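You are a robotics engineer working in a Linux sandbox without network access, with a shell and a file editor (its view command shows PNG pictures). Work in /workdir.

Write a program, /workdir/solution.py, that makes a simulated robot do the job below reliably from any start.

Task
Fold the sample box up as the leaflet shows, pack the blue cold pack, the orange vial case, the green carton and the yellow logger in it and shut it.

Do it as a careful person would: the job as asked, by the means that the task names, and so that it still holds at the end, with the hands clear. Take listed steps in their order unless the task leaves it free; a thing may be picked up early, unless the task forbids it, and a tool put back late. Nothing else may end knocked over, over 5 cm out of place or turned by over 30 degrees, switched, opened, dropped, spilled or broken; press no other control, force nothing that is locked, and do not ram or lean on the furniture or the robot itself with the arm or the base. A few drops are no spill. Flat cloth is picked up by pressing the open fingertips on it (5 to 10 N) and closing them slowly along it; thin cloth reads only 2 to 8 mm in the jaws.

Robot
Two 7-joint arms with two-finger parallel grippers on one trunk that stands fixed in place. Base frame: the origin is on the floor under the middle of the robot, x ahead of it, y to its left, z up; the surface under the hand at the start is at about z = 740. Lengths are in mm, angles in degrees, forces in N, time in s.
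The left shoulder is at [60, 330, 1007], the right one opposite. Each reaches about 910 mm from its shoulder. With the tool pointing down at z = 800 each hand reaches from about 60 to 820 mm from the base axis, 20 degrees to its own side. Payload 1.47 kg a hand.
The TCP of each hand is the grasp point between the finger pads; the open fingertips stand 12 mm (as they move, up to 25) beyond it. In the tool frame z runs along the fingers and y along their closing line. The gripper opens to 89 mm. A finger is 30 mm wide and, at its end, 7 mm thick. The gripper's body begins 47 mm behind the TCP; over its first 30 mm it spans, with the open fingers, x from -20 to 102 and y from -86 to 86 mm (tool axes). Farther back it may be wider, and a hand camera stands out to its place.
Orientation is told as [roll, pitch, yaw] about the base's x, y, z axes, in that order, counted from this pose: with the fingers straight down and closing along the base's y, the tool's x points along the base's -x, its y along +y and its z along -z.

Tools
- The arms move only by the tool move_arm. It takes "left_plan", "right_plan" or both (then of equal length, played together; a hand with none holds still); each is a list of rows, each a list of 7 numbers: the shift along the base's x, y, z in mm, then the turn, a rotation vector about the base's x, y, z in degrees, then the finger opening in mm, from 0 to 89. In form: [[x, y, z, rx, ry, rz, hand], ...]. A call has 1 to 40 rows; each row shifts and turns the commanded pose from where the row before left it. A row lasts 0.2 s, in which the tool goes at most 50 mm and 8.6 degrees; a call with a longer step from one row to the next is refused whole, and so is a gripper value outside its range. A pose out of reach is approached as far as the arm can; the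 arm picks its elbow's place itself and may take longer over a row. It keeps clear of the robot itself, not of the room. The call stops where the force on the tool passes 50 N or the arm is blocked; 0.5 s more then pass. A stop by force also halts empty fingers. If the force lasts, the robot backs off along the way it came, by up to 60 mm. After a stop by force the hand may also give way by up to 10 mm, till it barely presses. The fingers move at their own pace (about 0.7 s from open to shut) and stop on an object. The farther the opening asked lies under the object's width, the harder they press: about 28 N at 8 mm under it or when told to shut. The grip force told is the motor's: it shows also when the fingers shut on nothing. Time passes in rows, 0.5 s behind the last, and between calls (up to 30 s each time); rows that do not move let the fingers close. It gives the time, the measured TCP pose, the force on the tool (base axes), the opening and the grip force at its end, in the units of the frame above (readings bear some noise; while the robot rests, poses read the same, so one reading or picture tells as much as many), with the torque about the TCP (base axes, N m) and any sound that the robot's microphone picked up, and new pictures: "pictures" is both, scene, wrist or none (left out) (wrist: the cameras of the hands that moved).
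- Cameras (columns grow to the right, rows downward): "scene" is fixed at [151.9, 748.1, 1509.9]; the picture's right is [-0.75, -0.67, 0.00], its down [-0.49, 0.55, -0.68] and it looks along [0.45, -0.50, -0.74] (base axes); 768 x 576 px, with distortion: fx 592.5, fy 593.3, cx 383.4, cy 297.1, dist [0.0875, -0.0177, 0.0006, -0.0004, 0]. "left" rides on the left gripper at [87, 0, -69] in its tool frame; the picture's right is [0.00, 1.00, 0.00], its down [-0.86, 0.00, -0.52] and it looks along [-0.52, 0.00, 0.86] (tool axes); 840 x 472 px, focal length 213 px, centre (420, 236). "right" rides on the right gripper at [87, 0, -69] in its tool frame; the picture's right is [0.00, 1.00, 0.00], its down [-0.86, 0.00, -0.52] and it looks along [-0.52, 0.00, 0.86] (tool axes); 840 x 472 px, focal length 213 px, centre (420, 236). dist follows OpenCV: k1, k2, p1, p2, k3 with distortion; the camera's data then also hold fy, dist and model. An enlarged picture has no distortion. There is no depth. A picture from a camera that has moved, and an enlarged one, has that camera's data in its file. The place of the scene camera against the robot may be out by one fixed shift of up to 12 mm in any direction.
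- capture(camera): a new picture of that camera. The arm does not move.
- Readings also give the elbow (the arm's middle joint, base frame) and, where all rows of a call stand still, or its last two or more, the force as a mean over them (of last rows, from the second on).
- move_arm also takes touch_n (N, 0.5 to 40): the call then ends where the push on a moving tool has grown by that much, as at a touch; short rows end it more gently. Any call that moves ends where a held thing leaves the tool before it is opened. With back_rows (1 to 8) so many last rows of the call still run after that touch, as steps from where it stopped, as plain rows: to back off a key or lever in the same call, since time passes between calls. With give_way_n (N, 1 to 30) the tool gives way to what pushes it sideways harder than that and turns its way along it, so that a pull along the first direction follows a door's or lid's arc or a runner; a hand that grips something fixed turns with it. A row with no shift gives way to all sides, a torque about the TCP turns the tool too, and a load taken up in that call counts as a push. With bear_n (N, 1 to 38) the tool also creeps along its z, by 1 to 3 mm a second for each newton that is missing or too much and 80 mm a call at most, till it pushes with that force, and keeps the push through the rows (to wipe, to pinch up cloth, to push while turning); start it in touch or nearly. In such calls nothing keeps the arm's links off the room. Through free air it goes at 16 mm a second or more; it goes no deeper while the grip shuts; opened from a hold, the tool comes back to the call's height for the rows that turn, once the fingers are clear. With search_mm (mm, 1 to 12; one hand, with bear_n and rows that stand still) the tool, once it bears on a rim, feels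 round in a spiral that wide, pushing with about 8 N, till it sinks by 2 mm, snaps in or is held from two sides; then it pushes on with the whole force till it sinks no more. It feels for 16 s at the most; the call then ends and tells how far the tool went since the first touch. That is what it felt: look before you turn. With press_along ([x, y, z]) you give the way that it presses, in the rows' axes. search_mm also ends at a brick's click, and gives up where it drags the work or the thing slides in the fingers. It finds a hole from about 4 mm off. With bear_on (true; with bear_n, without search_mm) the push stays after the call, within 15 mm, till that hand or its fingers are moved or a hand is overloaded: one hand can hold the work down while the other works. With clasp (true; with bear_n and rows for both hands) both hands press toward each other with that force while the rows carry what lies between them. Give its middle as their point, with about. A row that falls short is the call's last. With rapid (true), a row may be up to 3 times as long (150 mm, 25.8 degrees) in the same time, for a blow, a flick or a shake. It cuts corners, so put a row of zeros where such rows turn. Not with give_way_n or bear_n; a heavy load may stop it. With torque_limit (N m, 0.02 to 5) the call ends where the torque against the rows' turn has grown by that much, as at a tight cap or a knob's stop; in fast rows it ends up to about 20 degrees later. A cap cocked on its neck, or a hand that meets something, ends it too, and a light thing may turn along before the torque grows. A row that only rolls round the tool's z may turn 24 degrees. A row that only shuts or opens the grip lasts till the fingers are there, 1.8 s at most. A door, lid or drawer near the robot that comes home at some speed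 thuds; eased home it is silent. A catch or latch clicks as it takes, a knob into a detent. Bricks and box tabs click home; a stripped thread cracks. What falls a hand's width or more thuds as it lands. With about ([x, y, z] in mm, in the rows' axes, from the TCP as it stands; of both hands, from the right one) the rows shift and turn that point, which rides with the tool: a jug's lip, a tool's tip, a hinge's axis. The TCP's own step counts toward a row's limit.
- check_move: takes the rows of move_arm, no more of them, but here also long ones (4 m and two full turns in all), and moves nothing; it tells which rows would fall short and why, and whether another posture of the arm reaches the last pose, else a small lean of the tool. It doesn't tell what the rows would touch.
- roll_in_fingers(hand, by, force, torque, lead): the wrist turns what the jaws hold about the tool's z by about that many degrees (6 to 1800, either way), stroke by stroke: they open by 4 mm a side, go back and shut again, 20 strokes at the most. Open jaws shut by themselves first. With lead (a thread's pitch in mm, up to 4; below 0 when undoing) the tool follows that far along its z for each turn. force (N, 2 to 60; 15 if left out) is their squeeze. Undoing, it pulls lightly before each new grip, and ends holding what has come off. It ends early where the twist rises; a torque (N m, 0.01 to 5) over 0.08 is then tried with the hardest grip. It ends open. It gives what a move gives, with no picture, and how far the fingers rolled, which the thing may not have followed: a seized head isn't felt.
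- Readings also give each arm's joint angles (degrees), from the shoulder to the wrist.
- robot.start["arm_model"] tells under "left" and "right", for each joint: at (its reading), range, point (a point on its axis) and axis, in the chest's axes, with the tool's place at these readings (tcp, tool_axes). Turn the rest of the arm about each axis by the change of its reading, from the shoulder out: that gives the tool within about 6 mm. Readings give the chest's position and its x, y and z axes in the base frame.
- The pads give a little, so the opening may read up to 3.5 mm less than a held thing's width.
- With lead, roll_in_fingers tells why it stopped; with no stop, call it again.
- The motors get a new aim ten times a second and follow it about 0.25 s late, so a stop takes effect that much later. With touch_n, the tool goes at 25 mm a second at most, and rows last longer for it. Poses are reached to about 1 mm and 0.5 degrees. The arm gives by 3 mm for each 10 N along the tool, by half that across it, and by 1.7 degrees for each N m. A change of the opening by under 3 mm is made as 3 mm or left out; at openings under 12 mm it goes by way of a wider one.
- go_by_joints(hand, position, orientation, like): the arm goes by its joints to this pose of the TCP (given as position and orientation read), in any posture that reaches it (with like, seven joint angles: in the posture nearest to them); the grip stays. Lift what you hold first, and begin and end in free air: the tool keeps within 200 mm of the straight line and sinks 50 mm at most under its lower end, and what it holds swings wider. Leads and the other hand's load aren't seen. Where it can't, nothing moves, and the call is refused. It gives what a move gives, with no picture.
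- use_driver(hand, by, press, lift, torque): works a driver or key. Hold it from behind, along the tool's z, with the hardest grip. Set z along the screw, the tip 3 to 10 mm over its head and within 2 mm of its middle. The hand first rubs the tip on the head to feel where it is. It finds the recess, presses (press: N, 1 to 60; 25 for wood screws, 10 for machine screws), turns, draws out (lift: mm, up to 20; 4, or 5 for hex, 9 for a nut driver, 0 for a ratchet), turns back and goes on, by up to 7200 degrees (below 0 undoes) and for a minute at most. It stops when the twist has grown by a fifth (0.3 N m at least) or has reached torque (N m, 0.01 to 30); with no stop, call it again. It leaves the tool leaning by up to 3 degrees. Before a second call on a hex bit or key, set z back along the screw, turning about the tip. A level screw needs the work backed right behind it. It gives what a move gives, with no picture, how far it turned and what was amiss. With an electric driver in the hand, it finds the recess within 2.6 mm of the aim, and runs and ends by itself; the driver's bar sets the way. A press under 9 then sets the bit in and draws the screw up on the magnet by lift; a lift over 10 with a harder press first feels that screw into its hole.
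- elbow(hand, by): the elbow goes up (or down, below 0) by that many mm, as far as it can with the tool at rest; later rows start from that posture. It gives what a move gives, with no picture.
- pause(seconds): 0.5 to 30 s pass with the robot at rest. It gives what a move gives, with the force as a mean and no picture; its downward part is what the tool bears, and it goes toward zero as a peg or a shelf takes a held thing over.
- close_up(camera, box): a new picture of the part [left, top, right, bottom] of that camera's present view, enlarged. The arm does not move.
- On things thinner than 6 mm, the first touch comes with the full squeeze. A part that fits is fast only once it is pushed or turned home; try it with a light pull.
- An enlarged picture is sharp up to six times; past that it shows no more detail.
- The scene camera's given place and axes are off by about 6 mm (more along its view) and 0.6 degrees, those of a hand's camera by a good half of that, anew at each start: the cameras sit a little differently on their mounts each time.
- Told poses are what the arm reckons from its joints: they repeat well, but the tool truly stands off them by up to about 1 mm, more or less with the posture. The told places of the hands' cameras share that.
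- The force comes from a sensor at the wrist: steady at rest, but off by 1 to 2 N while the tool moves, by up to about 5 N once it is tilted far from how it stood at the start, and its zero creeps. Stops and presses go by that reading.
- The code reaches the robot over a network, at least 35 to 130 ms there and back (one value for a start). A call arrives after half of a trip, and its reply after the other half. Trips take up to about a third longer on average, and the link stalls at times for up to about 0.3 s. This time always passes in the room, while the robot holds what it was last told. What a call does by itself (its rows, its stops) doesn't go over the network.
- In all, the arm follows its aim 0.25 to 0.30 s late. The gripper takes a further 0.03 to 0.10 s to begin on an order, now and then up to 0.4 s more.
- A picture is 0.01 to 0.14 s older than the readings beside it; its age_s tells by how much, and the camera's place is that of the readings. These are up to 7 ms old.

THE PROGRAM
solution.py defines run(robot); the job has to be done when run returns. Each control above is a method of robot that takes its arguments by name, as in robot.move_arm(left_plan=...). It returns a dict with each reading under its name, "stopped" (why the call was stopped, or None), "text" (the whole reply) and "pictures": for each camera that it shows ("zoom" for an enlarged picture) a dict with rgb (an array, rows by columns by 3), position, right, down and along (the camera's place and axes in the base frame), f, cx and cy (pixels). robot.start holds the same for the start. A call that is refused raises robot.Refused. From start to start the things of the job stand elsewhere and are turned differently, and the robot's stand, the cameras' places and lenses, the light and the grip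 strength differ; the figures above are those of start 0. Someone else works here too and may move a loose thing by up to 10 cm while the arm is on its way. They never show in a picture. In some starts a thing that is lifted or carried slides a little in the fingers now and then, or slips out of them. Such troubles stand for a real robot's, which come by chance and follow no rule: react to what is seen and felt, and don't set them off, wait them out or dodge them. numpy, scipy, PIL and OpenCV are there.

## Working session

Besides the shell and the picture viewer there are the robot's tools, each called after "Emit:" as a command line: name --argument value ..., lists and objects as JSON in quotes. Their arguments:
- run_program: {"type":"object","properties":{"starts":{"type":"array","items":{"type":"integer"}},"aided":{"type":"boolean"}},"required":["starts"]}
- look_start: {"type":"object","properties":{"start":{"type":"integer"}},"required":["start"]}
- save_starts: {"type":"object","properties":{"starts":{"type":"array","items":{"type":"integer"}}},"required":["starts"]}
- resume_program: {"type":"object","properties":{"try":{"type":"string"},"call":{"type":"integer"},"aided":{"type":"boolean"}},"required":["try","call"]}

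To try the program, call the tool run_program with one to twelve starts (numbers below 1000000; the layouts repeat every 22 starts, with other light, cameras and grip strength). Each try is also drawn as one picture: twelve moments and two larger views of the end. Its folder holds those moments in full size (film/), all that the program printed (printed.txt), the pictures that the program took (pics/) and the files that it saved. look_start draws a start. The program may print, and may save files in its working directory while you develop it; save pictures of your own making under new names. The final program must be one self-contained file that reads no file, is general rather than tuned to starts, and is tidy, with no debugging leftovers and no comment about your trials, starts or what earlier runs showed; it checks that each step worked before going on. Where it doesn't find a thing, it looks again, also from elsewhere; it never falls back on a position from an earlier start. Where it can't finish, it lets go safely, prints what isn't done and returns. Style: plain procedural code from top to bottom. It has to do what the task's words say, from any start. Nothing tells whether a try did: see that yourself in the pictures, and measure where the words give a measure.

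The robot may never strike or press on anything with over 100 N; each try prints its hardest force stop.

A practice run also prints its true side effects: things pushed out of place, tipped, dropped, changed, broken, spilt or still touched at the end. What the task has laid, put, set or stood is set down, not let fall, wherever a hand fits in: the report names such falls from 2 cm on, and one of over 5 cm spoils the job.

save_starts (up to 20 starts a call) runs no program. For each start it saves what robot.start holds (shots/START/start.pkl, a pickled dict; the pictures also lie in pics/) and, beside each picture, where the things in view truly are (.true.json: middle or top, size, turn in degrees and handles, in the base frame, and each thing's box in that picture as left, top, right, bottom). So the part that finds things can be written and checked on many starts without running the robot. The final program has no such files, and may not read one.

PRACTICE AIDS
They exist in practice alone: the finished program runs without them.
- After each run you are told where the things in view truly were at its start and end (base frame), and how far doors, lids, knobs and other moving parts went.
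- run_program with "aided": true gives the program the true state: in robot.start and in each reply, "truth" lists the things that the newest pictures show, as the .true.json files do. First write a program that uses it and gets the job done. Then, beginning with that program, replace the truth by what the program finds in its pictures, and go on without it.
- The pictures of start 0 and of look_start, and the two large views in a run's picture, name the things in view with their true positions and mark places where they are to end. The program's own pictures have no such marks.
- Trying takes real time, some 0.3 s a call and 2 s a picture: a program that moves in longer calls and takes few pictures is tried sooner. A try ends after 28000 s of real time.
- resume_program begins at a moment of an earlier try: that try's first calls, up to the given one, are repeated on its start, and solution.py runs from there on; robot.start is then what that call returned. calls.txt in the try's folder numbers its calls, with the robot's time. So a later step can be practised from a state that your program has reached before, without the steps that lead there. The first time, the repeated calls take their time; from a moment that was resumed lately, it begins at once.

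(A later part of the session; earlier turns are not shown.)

```bash
cd /workdir && ls && ls dev && wc -l dev/p*.py
```

```text
dev
pics
runs
shots
solution.py
start0
tmp
bak10
bak11
bak12
bak13
bak7
bak8
bak9
chk.py
clean.sh
clean_081.py
dbg.py
e.py
e_lid033.py
geo.py
last.sh
lib0.py
logs.sh
mk.sh
mont.py
off.py
old_lid.py
old_pack.py
old_steps.py
p1_core.py
p2_vision.py
p3_things.py
p4_fold.py
p5_lid.py
p6_run.py
rect.py
redo.py
reg.py
regd.py
res.py
smoke.py
v.py
x.py
xdrop.py
  244 dev/p1_core.py
  435 dev/p2_vision.py
  263 dev/p3_things.py
  343 dev/p4_fold.py
  132 dev/p5_lid.py
   80 dev/p6_run.py
 1497 total
```

```bash
cd /workdir && cat dev/p1_core.py
```

```text
"""Fold the sample box, pack its four things and shut it.

The hands' cameras fit a model of the creased blank to its outline and find the things by colour and shape.
One hand holds the card while the other folds it in the leaflet's order; STEPS, at the end, lists the job.
After a mishap the hands let go, the box is found and put in its place again, and that step is done anew.

Box frame: u across the blank, v toward the lid, z up from the table; origin in the middle of the base.
The box's place is (x, y, yaw); a fold is the angle by which a panel is turned up against its parent.
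A pose is (x, y, z, yaw, lean_x, lean_y, opening); the lean tells where the wrist stands off the vertical.
"""
import re
from functools import partial
from itertools import product
from types import SimpleNamespace

import cv2
import numpy as np
from scipy.optimize import least_squares
from scipy.spatial.transform import Rotation

DOWN = np.diag([-1.0, 1.0, -1.0])
SIDE = {"left": 1, "right": -1}
OTHER = {"left": "right", "right": "left"}
SHOULDER = {"left": np.array([60.0, 330.0]), "right": np.array([60.0, -330.0])}
CAMERA_OUT = {"left": 270, "right": -270}  # yaw that turns a hand's camera away from the other hand
PARKING = {"left": (450.0, 500.0), "right": (480.0, -150.0)}
REACH = 708.0  # mm from shoulder to wrist that the arm is asked for at most
TABLE = 740.0

state = SimpleNamespace(
    robot=None,
    now={},  # the latest readings
    aim={},  # each hand's last commanded pose
    clicked=False,  # whether a click has been heard
    carried=None,  # the thing in the right hand
    gain={},  # each camera's colour balance
    mount={hand: np.zeros(6) for hand in SIDE},  # each camera's shift and turn off its told place
    top=None,  # outline of the table
    free=None,  # map of where the table is bare
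    box=None,  # the box's place
    folds={},  # each panel's fold
    loose=set())  # the panels that are creased but not held in place


class Failed(Exception):
    """A step could not be done."""


# ---------------------------------------------------------------- geometry

def turn(x, y, z):
    return Rotation.from_rotvec([x, y, z], degrees=True).as_matrix()


def unit(angle):
    return np.array([np.cos(np.radians(angle)), np.sin(np.radians(angle))])


def heading(vector):
    return np.degrees(np.arctan2(vector[1], vector[0]))


def wrap(angle, period=360):
    return (angle + period / 2) % period - period / 2


def axes(pose):
    return turn(-pose[5], pose[4], 0) @ turn(0, 0, pose[3]) @ DOWN


def tip_length(opening):
    return np.interp(opening, [0, 20, 45, 60, 70, 89], [25, 25, 23, 20.5, 18, 12])


def tip_pose(point, yaw, opening, lean=(0, 0), finger=None):
    """Pose with the fingertips' middle at point, or the pad edge of the finger lying toward `finger`."""
    pose = np.array([0, 0, 0, yaw, *lean, opening], float)
    tool = axes(pose)
    across = 0 if finger is None else np.sign(tool[:2, 1] @ finger) * opening / 2
    pose[:3] = point - tool @ [0, across, tip_length(opening)]
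    return pose


def box_axes():
    return turn(0, 0, state.box[2])


def box_point(u, v, z):
    return np.array([*state.box[:2], TABLE]) + box_axes() @ [u, v, z]


def in_box(points):
    """(u, v) of points given in the base frame."""
    return (points[..., :2] - state.box[:2]) @ box_axes()[:2, :2]


def stands_at(place):
    return np.linalg.norm(state.box[:2] - place[:2]) < 35 and abs(wrap(state.box[2] - place[2])) < 10


def box_pose(point, yaw, opening, lean=(0, 0), finger=None):
    """tip_pose with everything given in the box frame."""
    flat = box_axes()[:2, :2]
    return tip_pose(box_point(*point), yaw + state.box[2], opening, flat @ lean,
                    None if finger is None else flat @ finger)


def shifted(pose, x=0.0, y=0.0, z=0.0):
    return pose + [x, y, z, 0, 0, 0, 0]


def opened(pose, opening):
    return np.array([*pose[:6], opening])


def at_least(pose, height):
    return shifted(pose, z=max(0.0, TABLE + height - pose[2]))


def carried_along(pose, was, now):
    """The pose that stands to the box at `now` as this one did at `was`."""
    spin = turn(0, 0, now[2] - was[2])[:2, :2]
    spot = spin @ (pose[:2] - was[:2]) + now[:2]
    return np.array([*spot, pose[2], pose[3] + now[2] - was[2], *(spin @ pose[4:6]), pose[6]])


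def stretch(hand, pose):
    """How far the wrist stands from the shoulder."""
    return np.linalg.norm(pose[:3] - 272 * axes(pose)[:, 2] - [*SHOULDER[hand], 1007])


def within_reach(hand, pose):
    """The pose, leant about its fingertips toward the shoulder if the arm is too short for it."""
    tip = pose[:3] + tip_length(pose[6]) * axes(pose)[:, 2]
    toward = unit(heading(SHOULDER[hand] - pose[:2]))
    for extra in range(30):
        leant = tip_pose(tip, pose[3], pose[6], pose[4:6] + extra * toward)
        if stretch(hand, leant) < REACH + 8:
            break
    return leant


# ---------------------------------------------------------------- moving

def note(reply):
    state.now.update(reply)
    state.clicked |= bool(re.search(r"heard:.*click", reply.get("text", "")))
    return reply


def measured(hand):
    """The hand's pose as read; its yaw is counted on as the wrist is wound."""
    position = np.array(state.now[hand + "_position"])
    tool = Rotation.from_euler("xyz", state.now[hand + "_orientation"], degrees=True).as_matrix()
    lean = np.degrees(np.arccos(min(1, tool[2, 2]))) * unit(heading(tool[:2, 2]))
    yaw = heading((turn(lean[1], -lean[0], 0) @ tool)[:2, 0])
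    wound = SIDE[hand] * (state.now[hand + "_joint angles"][6] + 180) + heading(position[:2] - SHOULDER[hand])
    opening = state.aim[hand][6] if hand in state.aim else round(state.now[hand + "_grip_width"])
    return np.array([*position, wound + wrap(yaw - wound), *lean, opening])


def force(hand):
    return np.array(state.now[hand + "_ft_force"])


def move(hand, *poses, step=45.0, loaded=False, still=0, **options):
    """Go through the poses; returns why the arm stopped early, if it did.

    With loaded, the way starts at the last aim, so that a push is kept up. The robot also halts
    when card that was only pressed or pushed leaves the fingers; from there the way is taken up again.
    """
    last = state.aim[hand] if loaded else measured(hand)
    poses = [within_reach(hand, pose) for pose in poses]
    rows, ahead = [], []
    for index, pose in enumerate(poses):
        change = pose - last
        swing = abs(change[3]) + np.hypot(*change[4:6])
        count = int(max(1, np.ceil(np.linalg.norm(change[:3]) / step), np.ceil(swing / 8)))
        for goal in np.linspace(last, pose, count + 1)[1:]:
            spin = Rotation.from_matrix(axes(goal) @ axes(last).T).as_rotvec(degrees=True)
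            rows.append([*map(float, goal[:3] - last[:3]), *map(float, spin), float(pose[6])])
            ahead.append(poses[index:])
            last = goal
    rows += [[0.0] * 6 + [float(last[6])]] * still
    state.aim[hand] = last
    for first in range(0, len(rows), 40):
        reply = note(state.robot.move_arm(**{hand + "_plan": rows[first:first + 40]}, **options))
        why = reply["stopped"] or ("out of reach" if "out of reach" in reply["text"] else None)
        if why:
            state.aim[hand] = measured(hand)
            row = re.search(r"row (\d+)", why)
            if row and "held thing" in why and state.carried is None:
                rest = ahead[first + int(row[1]) - 1:]
                return move(hand, *(rest[0] if rest else [last]), step=step, still=still, **options)
            if "(%s hand): the force" % OTHER[hand] in why:
                raise Failed("the %s hand was knocked off the box" % OTHER[hand])
            return why
    return None


def touch(hand, way, newtons=2.0, step=1.5):
    """Creep along way until the tool meets something; tells whether it did."""
    return move(hand, shifted(measured(hand), *way), step=step, touch_n=newtons) is not None


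def grip(hand, opening, loaded=False):
    move(hand, opened(state.aim[hand] if loaded else measured(hand), opening), loaded=loaded)


def glide(hand, *poses, **options):
    """A move through free air."""
    if move(hand, *poses, **options):
        raise Failed("the %s arm was stopped on its way" % hand)


def rise(hand, height):
    glide(hand, at_least(measured(hand), height))


def travel(hand, pose, height=110.0):
    """Go up, over and down to the pose."""
    start = measured(hand)
    height = max(height, min(start[2], pose[2]) - TABLE)
    glide(hand, *[at_least(end, height) for end in (start, pose) if end[2] < TABLE + height - 1], pose)


def park(hand):
    pose = measured(hand)
    travel(hand, tip_pose(np.array([*PARKING[hand], TABLE + 200]), pose[3], pose[6]), height=130)


def unfold_arm(hand, pose):
    """Bring the arm to a pose in free air, elbow up and in line with the hand."""
    bearing = heading(pose[:2] - SHOULDER[hand])
    like = [-SIDE[hand] * bearing, 20, 0, 100, 0, 60, SIDE[hand] * (pose[3] - bearing) - 180]
    orientation = Rotation.from_matrix(axes(pose) @ DOWN).as_euler("xyz", degrees=True)
    note(state.robot.go_by_joints(hand=hand, position=pose[:3].tolist(), orientation=orientation.tolist(),
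                                  like=[float(angle) for angle in like]))
    state.aim[hand] = measured(hand)


def wait(seconds):
    note(state.robot.pause(seconds=seconds))
```

```bash
cd /workdir && cat dev/p4_fold.py
```

```text
# ---------------------------------------------------------------- folding

ACROSS, ALONG = np.array([1.0, 0.0]), np.array([0.0, 1.0])
GIVE = 0.6  # mm that a fingertip yields sideways for each newton


def holder(hand, u, v, lean=25, turned=0):
    """Pose of a shut hand that is about to hold the card down, leaning away from the other hand."""
    return box_pose((u, v, 22), CAMERA_OUT[hand] + turned, 0, lean * unit(90 * SIDE[hand] + turned))


def hold(hand, pose):
    """Press the card on the table. The push is slanted to make up for the way the arm bends under it."""
    slant = 0.3 * unit(heading(SHOULDER[hand] - pose[:2])) * (stretch(hand, pose) / REACH) ** 2
    approach(hand, pose, height=130)
    for newtons in (31, 28, 25):
        touched = touch(hand, (0, 0, -24), 4)
        if touched and not move(hand, still=4, bear_n=newtons, bear_on=True, press_along=[*slant, -1]):
            return
        rise(hand, pose[2] - TABLE)
    raise Failed("the card could not be held down")


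def presses(hand):
    return force(hand)[2] > 12


def flap(name, crease, inward, length, yaw, spring=1.5, most=173, curl=0.04):
    """A panel to be folded.

    It pushes back on the finger with `spring` N at least, can go over by `most` degrees,
    and gets shorter by `curl` mm for each degree that it is lifted by its edge.
    """
    return SimpleNamespace(name=name, crease=np.array(crease, float), inward=np.array(inward, float), length=length,
                           yaw=yaw, spring=spring, most=most, curl=curl)


def flap_pose(part, out, z, opening, tilt):
    """Pose with the working pad's edge `out` mm outside the crease and z above the table."""
    return box_pose((*(part.crease - out * part.inward), z), part.yaw, opening, -tilt * part.inward, -part.inward)


def flap_contact(part, angle):
    """Where the pad's edge stands (out, z) to hold the flap at that angle."""
    cos, sin = unit(angle)
    below = np.interp(angle, [45, 90], [10, 14])
    if angle <= 90:
        return part.length * cos + np.interp(angle, [45, 90], [-5, 0]), max(1.0, part.length * sin - below)
    radius = part.length - below
    return radius * cos + 1.5 * sin, 1.5 + radius * sin - 1.5 * cos


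def pry(hand, part):
    """Lift a flap that lies flat by the pad's friction on its edge, far enough for it to stay off the table.

    A finger that rides over the edge comes in lower the next time; one that slips off it pushes harder.
    """
    def push():
        felt = force(hand) - free
        return -felt @ inward - 0.35 * max(0.0, felt[2]) * (measured(hand)[2] < TABLE + 16)

    def press_on(by):
        move(hand, shifted(state.aim[hand], *(by * inward)), loaded=True, step=3, still=3)

    if state.folds[part.name] > 14:
        return
    slips, sink = 0, 0.0
    for attempt in range(12):
        squeeze, low = 13.5 + 0.5 * min(slips, 4), (0.5, 0.0, 1.1)[slips % 3] - sink
        approach(hand, flap_pose(part, part.length + 6, 6, 89, 3), *state.loose & {part.name}, height=105)
        if attempt and state.folds[part.name] > 14:
            return
        move(hand, still=2)
        inward, free, held_at = box_axes() @ [*part.inward, 0], force(hand), measured(OTHER[hand])[:2]
        way = [flap_pose(part, part.length + out, z, 89, 3) for out, z in ((6, low), (0, low), (-5, low - 1))]
        move(hand, *way, step=3, still=3)
        for _ in range(2):
            if push() < 2:
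                press_on(2.5)
        for _ in range(3):
            if 1.5 < push() < squeeze - 1.2:
                press_on(GIVE * (squeeze - push()))
        if push() < 3:
            sink = min(sink + 1.2, 3.0)
            continue
        angles = 44 * np.linspace(0, 1, 11) ** 1.5
        radii = part.length - GIVE * squeeze - part.curl * angles
        arc = [shifted(state.aim[hand], *((radii[0] - radius * cos) * inward + [0, 0, (radius + 3) * sin]))
               for radius, cos, sin in zip(radii, *unit(angles))]
        state.loose.add(part.name)
        move(hand, *arc, loaded=True, still=3)
        lifted = push() > 1.8
        move(hand, shifted(state.aim[hand], *(-40 * inward)), loaded=True, step=12)
        state.box = state.box + [*(measured(OTHER[hand])[:2] - held_at), 0]
        if lifted:
            state.folds[part.name] = 15.0
            return
        slips += 1
    raise Failed("the %s would not come off the table" % part.name)


def push_up(hand, part, angle):
    """Push a flap over to the angle, prying it off the table first if need be; returns the way back."""
    angles = np.linspace(10, angle, int(angle / 6))
    for _ in range(3):
        pry(hand, part)
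        way = [flap_pose(part, *flap_contact(part, a), 60 if a < 70 else 30, 5) for a in angles]
        outside = flap_pose(part, part.length + 8, 30, 60, 5)
        if np.linalg.norm(measured(hand)[:2] - outside[:2]) > 55 or measured(hand)[2] > TABLE + 100:
            travel(hand, outside, height=105)
        glide(hand, outside, still=2)
        free = force(hand)
        glide(hand, shifted(outside, z=-28.5), *way, still=2)
        if np.linalg.norm(force(hand) - free) >= part.spring:
            return [pose for pose, a in zip(way, angles) if a >= 0.5 * angle][::-2]
        state.folds[part.name] = 0.0
    raise Failed("the %s slips off the finger" % part.name)


def set_fold(hand, part, angle, seconds, least, stand):
    """Fold the flap to the angle and keep it there, so that its crease sets before it springs back.

    That is done again, further and longer, till the flap is seen from `stand` to rest at `least` degrees or more.
    """
    riders = [name for name, panel in PANELS.items() if panel.parent == part.name]
    for _ in range(4):
        back = push_up(hand, part, angle)
        wait(seconds)
        glide(hand, *back, shifted(back[-1], z=60), loaded=True)
        state.folds[part.name] = 0.57 * angle - 2
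        state.loose.update(riders)
        travel(hand, box_pose(stand, part.yaw, 89))
        look_at_box(hand, part.name, *riders)
        if state.folds[part.name] >= least:
            return
        angle, seconds = min(part.most, angle + 2 + 1.5 * (least - state.folds[part.name])), min(30, 1.5 * seconds)
    raise Failed("the %s keeps springing back" % part.name)


def side_wall(sign, facing=1):
    return flap(FLANK[sign] + " side", (101.5 * sign, 20 * facing), -sign * ACROSS, 52.5, 180 + 90 * facing)


def carry_box(hand, *places):
    """Slide the box, pinched by a wall, through the places (x, y, yaw)."""
    start, was = shifted(measured(hand), z=1.5), state.box
    stops = [was, *places]
    way = [carried_along(start, was, place) for first, last in zip(stops, stops[1:])
           for place in np.linspace(first, last, 2 + int(abs(last[2] - first[2]) / 4))[1:]]
    glide(hand, *way, step=20)
    state.box = np.array(places[-1], float)


def work_places():
    """The blank's way to where both hands reach all of it; one that lies the wrong way round is swung about first."""
    edge = state.top[:, 0].min()
    x = np.clip(edge + 85, 525, 550)
    y = np.interp(x, [525, 550], [232, 212])
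    swing = [(max(500, edge + 60), y, yaw) for yaw in (state.box[2], 0) if state.box[2] > 60]
    return [np.array(place, float) for place in (*swing, (x, y, 0))]


def clear_the_way():
    places = work_places()
    taken = swept([state.box, *places], 6) | swept(places[-1:] * 2, 40)
    for item in sorted(THINGS, key=lambda each: each.at[1]):
        put_aside(item, taken)


def bring_to_work_place():
    """Slide the blank by its nearer side, which is first stood up where the blank lies."""
    clear_the_way()
    facing = 1 if state.box[2] < 90 else -1
    part = side_wall(-facing, facing)
    if state.folds[part.name] < 75:
        turned = 90 * (facing - 1) - 0.5 * wrap(state.box[2], 180)
        short = np.clip(stretch("right", holder("right", 0, -50 * facing, turned=turned)) - REACH, 0, 35)
        hold("right", holder("right", -short * facing, -50 * facing, turned=turned))
        push_up("left", part, 90)
        glide("left", box_pose((*part.crease, 30), part.yaw, 10), loaded=True)
        state.folds[part.name] = 55.0
    else:
        approach("left", box_pose((*part.crease, 30), part.yaw, 64))
    grip("left", 0)
    park("right")
    carry_box("left", *work_places())
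    glide("left", box_pose((*(part.crease - 22 * part.inward), 30), part.yaw, 64), step=6, still=2)
    travel("left", box_pose((0, 60, 130), 270, 89))
    look_at_box("left", part.name)


def hold_blank(hand):
    """Hold the base down, unless the hand does so already. A blank that has been moved is first slid back."""
    if presses(OTHER[hand]):
        park(OTHER[hand])
    if not presses(hand):
        if not stands_at(work_places()[-1]):
            bring_to_work_place()
        hold(hand, holder(hand, 0, -50) if hand == "right" else holder(hand, 0, 58, lean=12))


def raise_side(sign):
    hold_blank("right")
    set_fold("left", side_wall(sign), 168 + 5 * sign, 10, 87, (0, 50, 110))
    state.folds[FLANK[sign] + " front ear"] = state.folds[FLANK[sign] + " back ear"]


def sweep_ear(hand, sign, angle):
    """Sweep an ear from that angle round its crease with the inner finger, then squeeze it toward its wall."""
    end = SIDE[hand]

    def pose(u, v, opening, z=10.0):
        return box_pose((sign * u, end * v, z), CAMERA_OUT[hand], opening, 15 * end * ALONG, -sign * ACROSS)

    folds = np.linspace(np.clip(angle - 35, -110, -40), -10, 6)
    behind = [pose(114.5 - 46 * sin, 66 + 46 * cos, 20) for cos, sin in map(unit, folds)]
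    way = []
    for fold in np.linspace(0, 120, 11):
        cos, sin = unit(fold)
        u = 102.5 - 44 * sin + np.interp(fold, [0, 70, 110], [14, 7, -3])
        way.append(pose(u, 93 + 44 * cos, max(20, 5 * np.ceil((126 - u) / 5))))
    squeeze = [pose(103 - opening, v, opening) for opening, v in ((32, 58), (24, 52), (20, 50))]
    travel(hand, shifted(behind[0], z=60))
    glide(hand, *behind, *way, *squeeze, still=2)
    wait(3)
    grip(hand, way[-1][6], loaded=True)
    clear = pose(70, 98, 60)
    glide(hand, way[-1], way[-3], clear, shifted(clear, z=80), loaded=True)


def fold_ears(hand):
    """The left hand does the back ears and the right hand the front ears, till neither is seen to stand out."""
    ears = {"%s %s ear" % (FLANK[sign], END[SIDE[hand]]): sign for sign in (1, -1)}
    hold_blank(OTHER[hand])
    for _ in range(7):
        travel(hand, box_pose((0, 80 * SIDE[hand], 120), CAMERA_OUT[hand], 89))
        look_at_box(hand, *ears)
        name = next((name for name in ears if state.folds[name] < 60), None)
        if name is None:
            state.folds.update(dict.fromkeys(ears, 90.0))
            state.loose -= set(ears)
            return
        angle, state.folds[name] = state.folds[name], 90.0
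        sweep_ear(hand, ears[name], angle)
    raise Failed("the %s would not stay in" % name)


def front_wall():
    return flap("front wall", (0, -81.5), ALONG, 111, -180, spring=0, most=92, curl=0.2)


def raise_front_wall():
    hold_blank("left")
    set_fold("right", front_wall(), 92, 10, 26, (0, -100, 140))
    state.clicked = False


def roll_inner_wall(part):
    """The leading finger rolls the inner wall over the ears while the other comes to back the front wall."""
    outline = np.array([[0, 0], [7, 0], [13, 11]]) @ turn(0, 0, 25)[:2, :2].T

    def leading(crease, angle, radius):
        along, normal = unit(180 - angle), unit(270 - angle)
        v, z = crease + radius * along + (1.5 + np.max(-outline @ normal)) * normal
        return box_pose((0, v, z), -180, 55, -25 * ALONG, ALONG)

    rising = [leading(np.array([-81.5, 1.5]), angle, 92) for angle in np.linspace(35, 90, 8)]
    curling = [leading(np.array([-80.0, 54.5]), angle, 39) for angle in np.linspace(100, 180, 9)]
    travel("right", shifted(rising[0], *(box_axes() @ [0, -25, 0])), height=150)
    glide("right", *rising, *curling)
    for z, opening, tilt in ((36, 45, 25), (33, 41, 12), (31, 36, 0), (23, 30, 0), (12, 29, 0)):
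        move("right", flap_pose(part, 1, z, opening, tilt), loaded=True, step=4)
    for attempt in range(4):
        for out, z, opening in ((1, -attempt, 26), (1, 8, 18), (-3.5, 8, 0)):
            move("right", flap_pose(part, out, z, opening, 0), loaded=True, step=4, still=2)
        if state.now["right_grip_width"] < 13:
            grip("right", 22)
            return
    raise Failed("the inner wall would not go home")


def press_tabs_home():
    """Stroke the pinched wall down to lead the tabs into their slots, then press on its top, till they click."""
    for _ in range(4):
        glide("right", box_pose((0, -78, 34), -180, 22))
        grip("right", 0)
        move("right", still=6, bear_n=26, press_along=[0, 0, -1])
        move("right", shifted(measured("right"), z=14))
        grip("right", 30)
        rise("right", 105)
        glide("right", box_pose((0, -77, 72), -180, 0), still=2)
        touch("right", (0, 0, -22), 4)
        move("right", still=6, bear_n=28, press_along=[0, 0, -1])
        rise("right", 125)
        if state.clicked:
            return
        grip("right", 22)
    raise Failed("the tabs would not click into their slots")


def lock_inner_wall():
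    hold_blank("left")
    state.loose.add("inner wall")
    roll_inner_wall(front_wall())
    press_tabs_home()
    state.loose.clear()
    state.folds.update(dict.fromkeys(("near side", "far side", "front wall", "wall top", "inner wall"), 90.0))
    park("left")
    look_at_tray()


def slide_tray():
    """Slide the tray by its front wall to where the right hand reaches the lid, unless it stands there."""
    place = work_places()[-1] - [0, 120, 0]
    if not stands_at(place):
        travel("right", box_pose((0, -78, 30), -180, 40))
        grip("right", 0)
        carry_box("right", place)
        grip("right", 40)
        look_at_tray()


def hold_lid():
    if not presses("right"):
        slide_tray()
        hold("right", holder("right", 0, 168))


def fold_wing(sign):
    def wing(v):
        return flap(FLANK[sign] + " wing", (97 * sign, v), -sign * ACROSS, 44, 270)

    hold_lid()
    pry("left", wing(215))
    set_fold("left", wing(245), 170, 8, 89, (0, 270, 110))


def fold_flap():
    hold_lid()
    set_fold("left", flap("flap", (0, 288), -ALONG, 42, 180), 120, 3, 50, (0, 265, 110))
    park("right")
```

```bash
cd /workdir && cat dev/p6_run.py dev/p5_lid.py
```

```text
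# ---------------------------------------------------------------- the job

def pack_things():
    """Pack the things, then see that the later ones have not shifted the earlier."""
    slide_tray()
    for item in THINGS + THINGS[:-1]:
        pack(item)


def let_go():
    """Set down what is still held and take both hands clear."""
    if state.carried is not None:
        touch("right", (0, 0, TABLE - measured("right")[2]), 4, step=5)
        state.carried.at = None
        state.carried = None
    for hand in SIDE:
        grip(hand, min(89, state.now[hand + "_grip_width"] + 20))
        move(hand, at_least(measured(hand), 200))


def find_box_again():
    """Look for the box and its loose folds from over the blank, or from in front of the tray."""
    hand, offset, yaw = ("right", (40, -140), -180) if tray_stands() else ("left", (0, 60), 270)
    for height in (130, 190, 250):
        travel(hand, tip_pose(np.array([*state.box[:2] + offset, TABLE + height]), yaw, 89))
        if see_box(hand, sorted(state.loose)):
            park(hand)
            return
    raise Failed("the box was not found again")


def recover():
    """Let go after a mishap, and find the box and any lost thing anew."""
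    let_go()
    for hand in SIDE:
        park(hand)
    if state.top is not None:
        find_box_again()
        for item in THINGS:
            if item.at is None:
                find_thing(item)


STEPS = [("find the box and the things", survey),
         ("bring the box within reach", bring_to_work_place),
         ("raise the near side", partial(raise_side, -1)),
         ("raise the far side", partial(raise_side, 1)),
         ("fold the back ears in", partial(fold_ears, "left")),
         ("fold the front ears in", partial(fold_ears, "right")),
         ("raise the front wall", raise_front_wall),
         ("lock the inner wall", lock_inner_wall),
         ("fold the lid's near wing", partial(fold_wing, -1)),
         ("fold the lid's far wing", partial(fold_wing, 1)),
         ("fold the lid's flap", fold_flap),
         ("raise the back wall", raise_back_wall),
         ("pack the things", pack_things),
         ("shut the lid", shut_lid)]


def run(robot):
    state.robot = robot
    note(robot.start)
    for hand in SIDE:
        state.aim[hand] = measured(hand)
    for number, (_, step) in enumerate(STEPS):
        for attempt in range(4):
            try:
                if attempt:
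                    recover()
                step()
                break
            except (Failed, robot.Refused) as mishap:
                trouble = mishap
        else:
            let_go()
            print("Stopped: %s. Not done: %s." % (trouble, "; ".join(name for name, _ in STEPS[number:])))
            return
    print("The box is folded, packed and shut.")


# ---------------------------------------------------------------- the lid

def lid_point(total, radius, off=0.0):
    """(v, z) of a point on the lid, or `off` mm outside it, when back wall and then lid have turned by `total`."""
    hinge = np.array([81.5, 1.5]) + 53 * unit(min(total, 90))
    return hinge + radius * unit(total) + off * unit(total - 90)


def hold_side_wall():
    approach("right", box_pose((-101.5, -30, 40), -270, 35, -42 * ALONG), height=130)
    grip("right", 0)


def let_go_side_wall():
    grip("right", 30)
    glide("right", *[shifted(measured("right"), *(box_axes() @ [0, v, 70])) for v in (-70, -115)])


def lift_lid(lying):
    """Lift the lid by its far wing from the angle it lies at, which creases the back wall."""
    def pose(total, opening):
        return box_pose((94, *lid_point(total, 100, -24)), 270, opening, (30 - total) * ALONG - 8 * ACROSS)

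    hold_side_wall()
    approach("left", pose(lying, 35), height=130)
    grip("left", 0)
    state.folds["back wall"] = 32.0
    state.loose.add("back wall")
    glide("left", *[pose(total, 0) for total in np.linspace(lying, 85, 18)], still=2)
    wait(5)
    glide("left", *[pose(total, 0) for total in np.linspace(80, 40, 9)], loaded=True)
    grip("left", 35)
    glide("left", shifted(measured("left"), *(-70 * axes(measured("left"))[:, 2])))
    rise("left", 260)
    let_go_side_wall()
    park("left")


def raise_back_wall():
    slide_tray()
    lift_lid(max(0.0, state.folds["back wall"]))
    look_at_tray()
    if state.folds["back wall"] < 18:
        raise Failed("the back wall would not come up")


def push_pose(total):
    """The left hand pushing the lid; it turns and opens on the way, to go over into the straddle."""
    radius, off = np.interp(total, [128, 145], [120, 80]), np.interp(total, [0, 50, 120, 145], [25, 15, 4, 1.5])
    v, z = lid_point(total, radius, off)
    return box_pose((0, v, max(z, 22)), np.interp(total, [70, 120], [270, 180]), np.interp(total, [100, 125], [20, 89]),
                    40 * ALONG, ACROSS - ALONG)


def straddle_pose(total):
    """The left hand with one finger on the lid and the other behind the back wall."""
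    behind = np.array([84.0, 42.0])
    points = np.array([lid_point(total, radius, 1.5) for radius in np.arange(60, 100, 0.2)]) - behind
    front = points[np.argmin(abs(np.linalg.norm(points, axis=1) - 89))]
    return box_pose((0, *behind), 180, 89, wrap(180 - heading(front)) * ALONG, ALONG)


def tuck_pose(v, z, lean):
    return box_pose((0, v, z), -270, 50, -lean * ALONG)


def swing_lid_over():
    """Push the lid, which first stands the back wall up and then bends at its own crease."""
    hold_side_wall()
    state.loose.add("lid")
    travel("left", shifted(push_pose(15), y=70), height=240)
    glide("left", *map(push_pose, np.arange(15, 129, 4)), still=2)
    let_go_side_wall()
    state.folds.update({"back wall": 90.0, "lid": 38.0})
    see_box("right")
    glide("left", *map(push_pose, np.linspace(131, 143, 5)))


def swing_sprung_lid_over():
    """A creased lid would bend too soon, so the back wall is pushed up, with the right hand backing the tray."""
    def pose(v, opening):
        return box_pose((0, v, 42), 180, opening, 72 * ALONG, ALONG)

    travel("right", tuck_pose(-115, 22, 35))
    glide("right", tuck_pose(-97, 22, 35), step=6)
    travel("left", pose(180, 0), height=240)
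    over = map(straddle_pose, np.linspace(112, 146, 9))
    glide("left", pose(90, 0), pose(89, 20), pose(87, 55), *over, step=8, still=2)
    glide("right", tuck_pose(-140, 30, 35), tuck_pose(-150, 100, 30))


def tuck_lid_in():
    """The left hand brings the lid down while the right one bends its flap in behind the front wall."""
    glide("left", *map(straddle_pose, np.linspace(146, 160, 6)), still=2)
    state.folds.update({"back wall": 90.0, "lid": 70.0})
    see_box("right")
    travel("right", tuck_pose(-122, 72, 0), height=95)
    glide("right", tuck_pose(-105, 67, 0), tuck_pose(-93, 61, 5), tuck_pose(-80, 60, 14), step=6, still=2)
    glide("left", *map(straddle_pose, (162, 164, 166, 167)), still=2)
    glide("right", tuck_pose(-110, 70, 14), tuck_pose(-150, 100, 30))
    glide("left", *map(straddle_pose, np.linspace(170, 180.5, 6)), still=2)
    wait(20)
    down = measured("left")
    glide("left", shifted(down, y=4, z=10), shifted(down, y=4, z=100), step=15)
    park("left")


def lid_is_down():
    """Look whether the lid lies shut, stands ajar or has sprung wide open."""
    for height in (110, 170, 230):
        travel("right", box_pose((40, -140, height), -180, 89))
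        for angle, scanned in ((90.0, ["lid"]), (55.0, ["back wall", "lid"])):
            state.folds.update({"back wall": angle, "lid": angle})
            if see_box("right", scanned):
                return state.folds["back wall"] + state.folds["lid"] > 178
    raise Failed("the lid could not be made out")


def shut_lid():
    """Shut the lid, and see after a while that it has stayed down."""
    slide_tray()
    if state.folds["lid"] < 12:
        swing_lid_over()
    else:
        swing_sprung_lid_over()
    tuck_lid_in()
    wait(10)
    if not lid_is_down():
        raise Failed("the lid keeps springing open")
    park("right")
```

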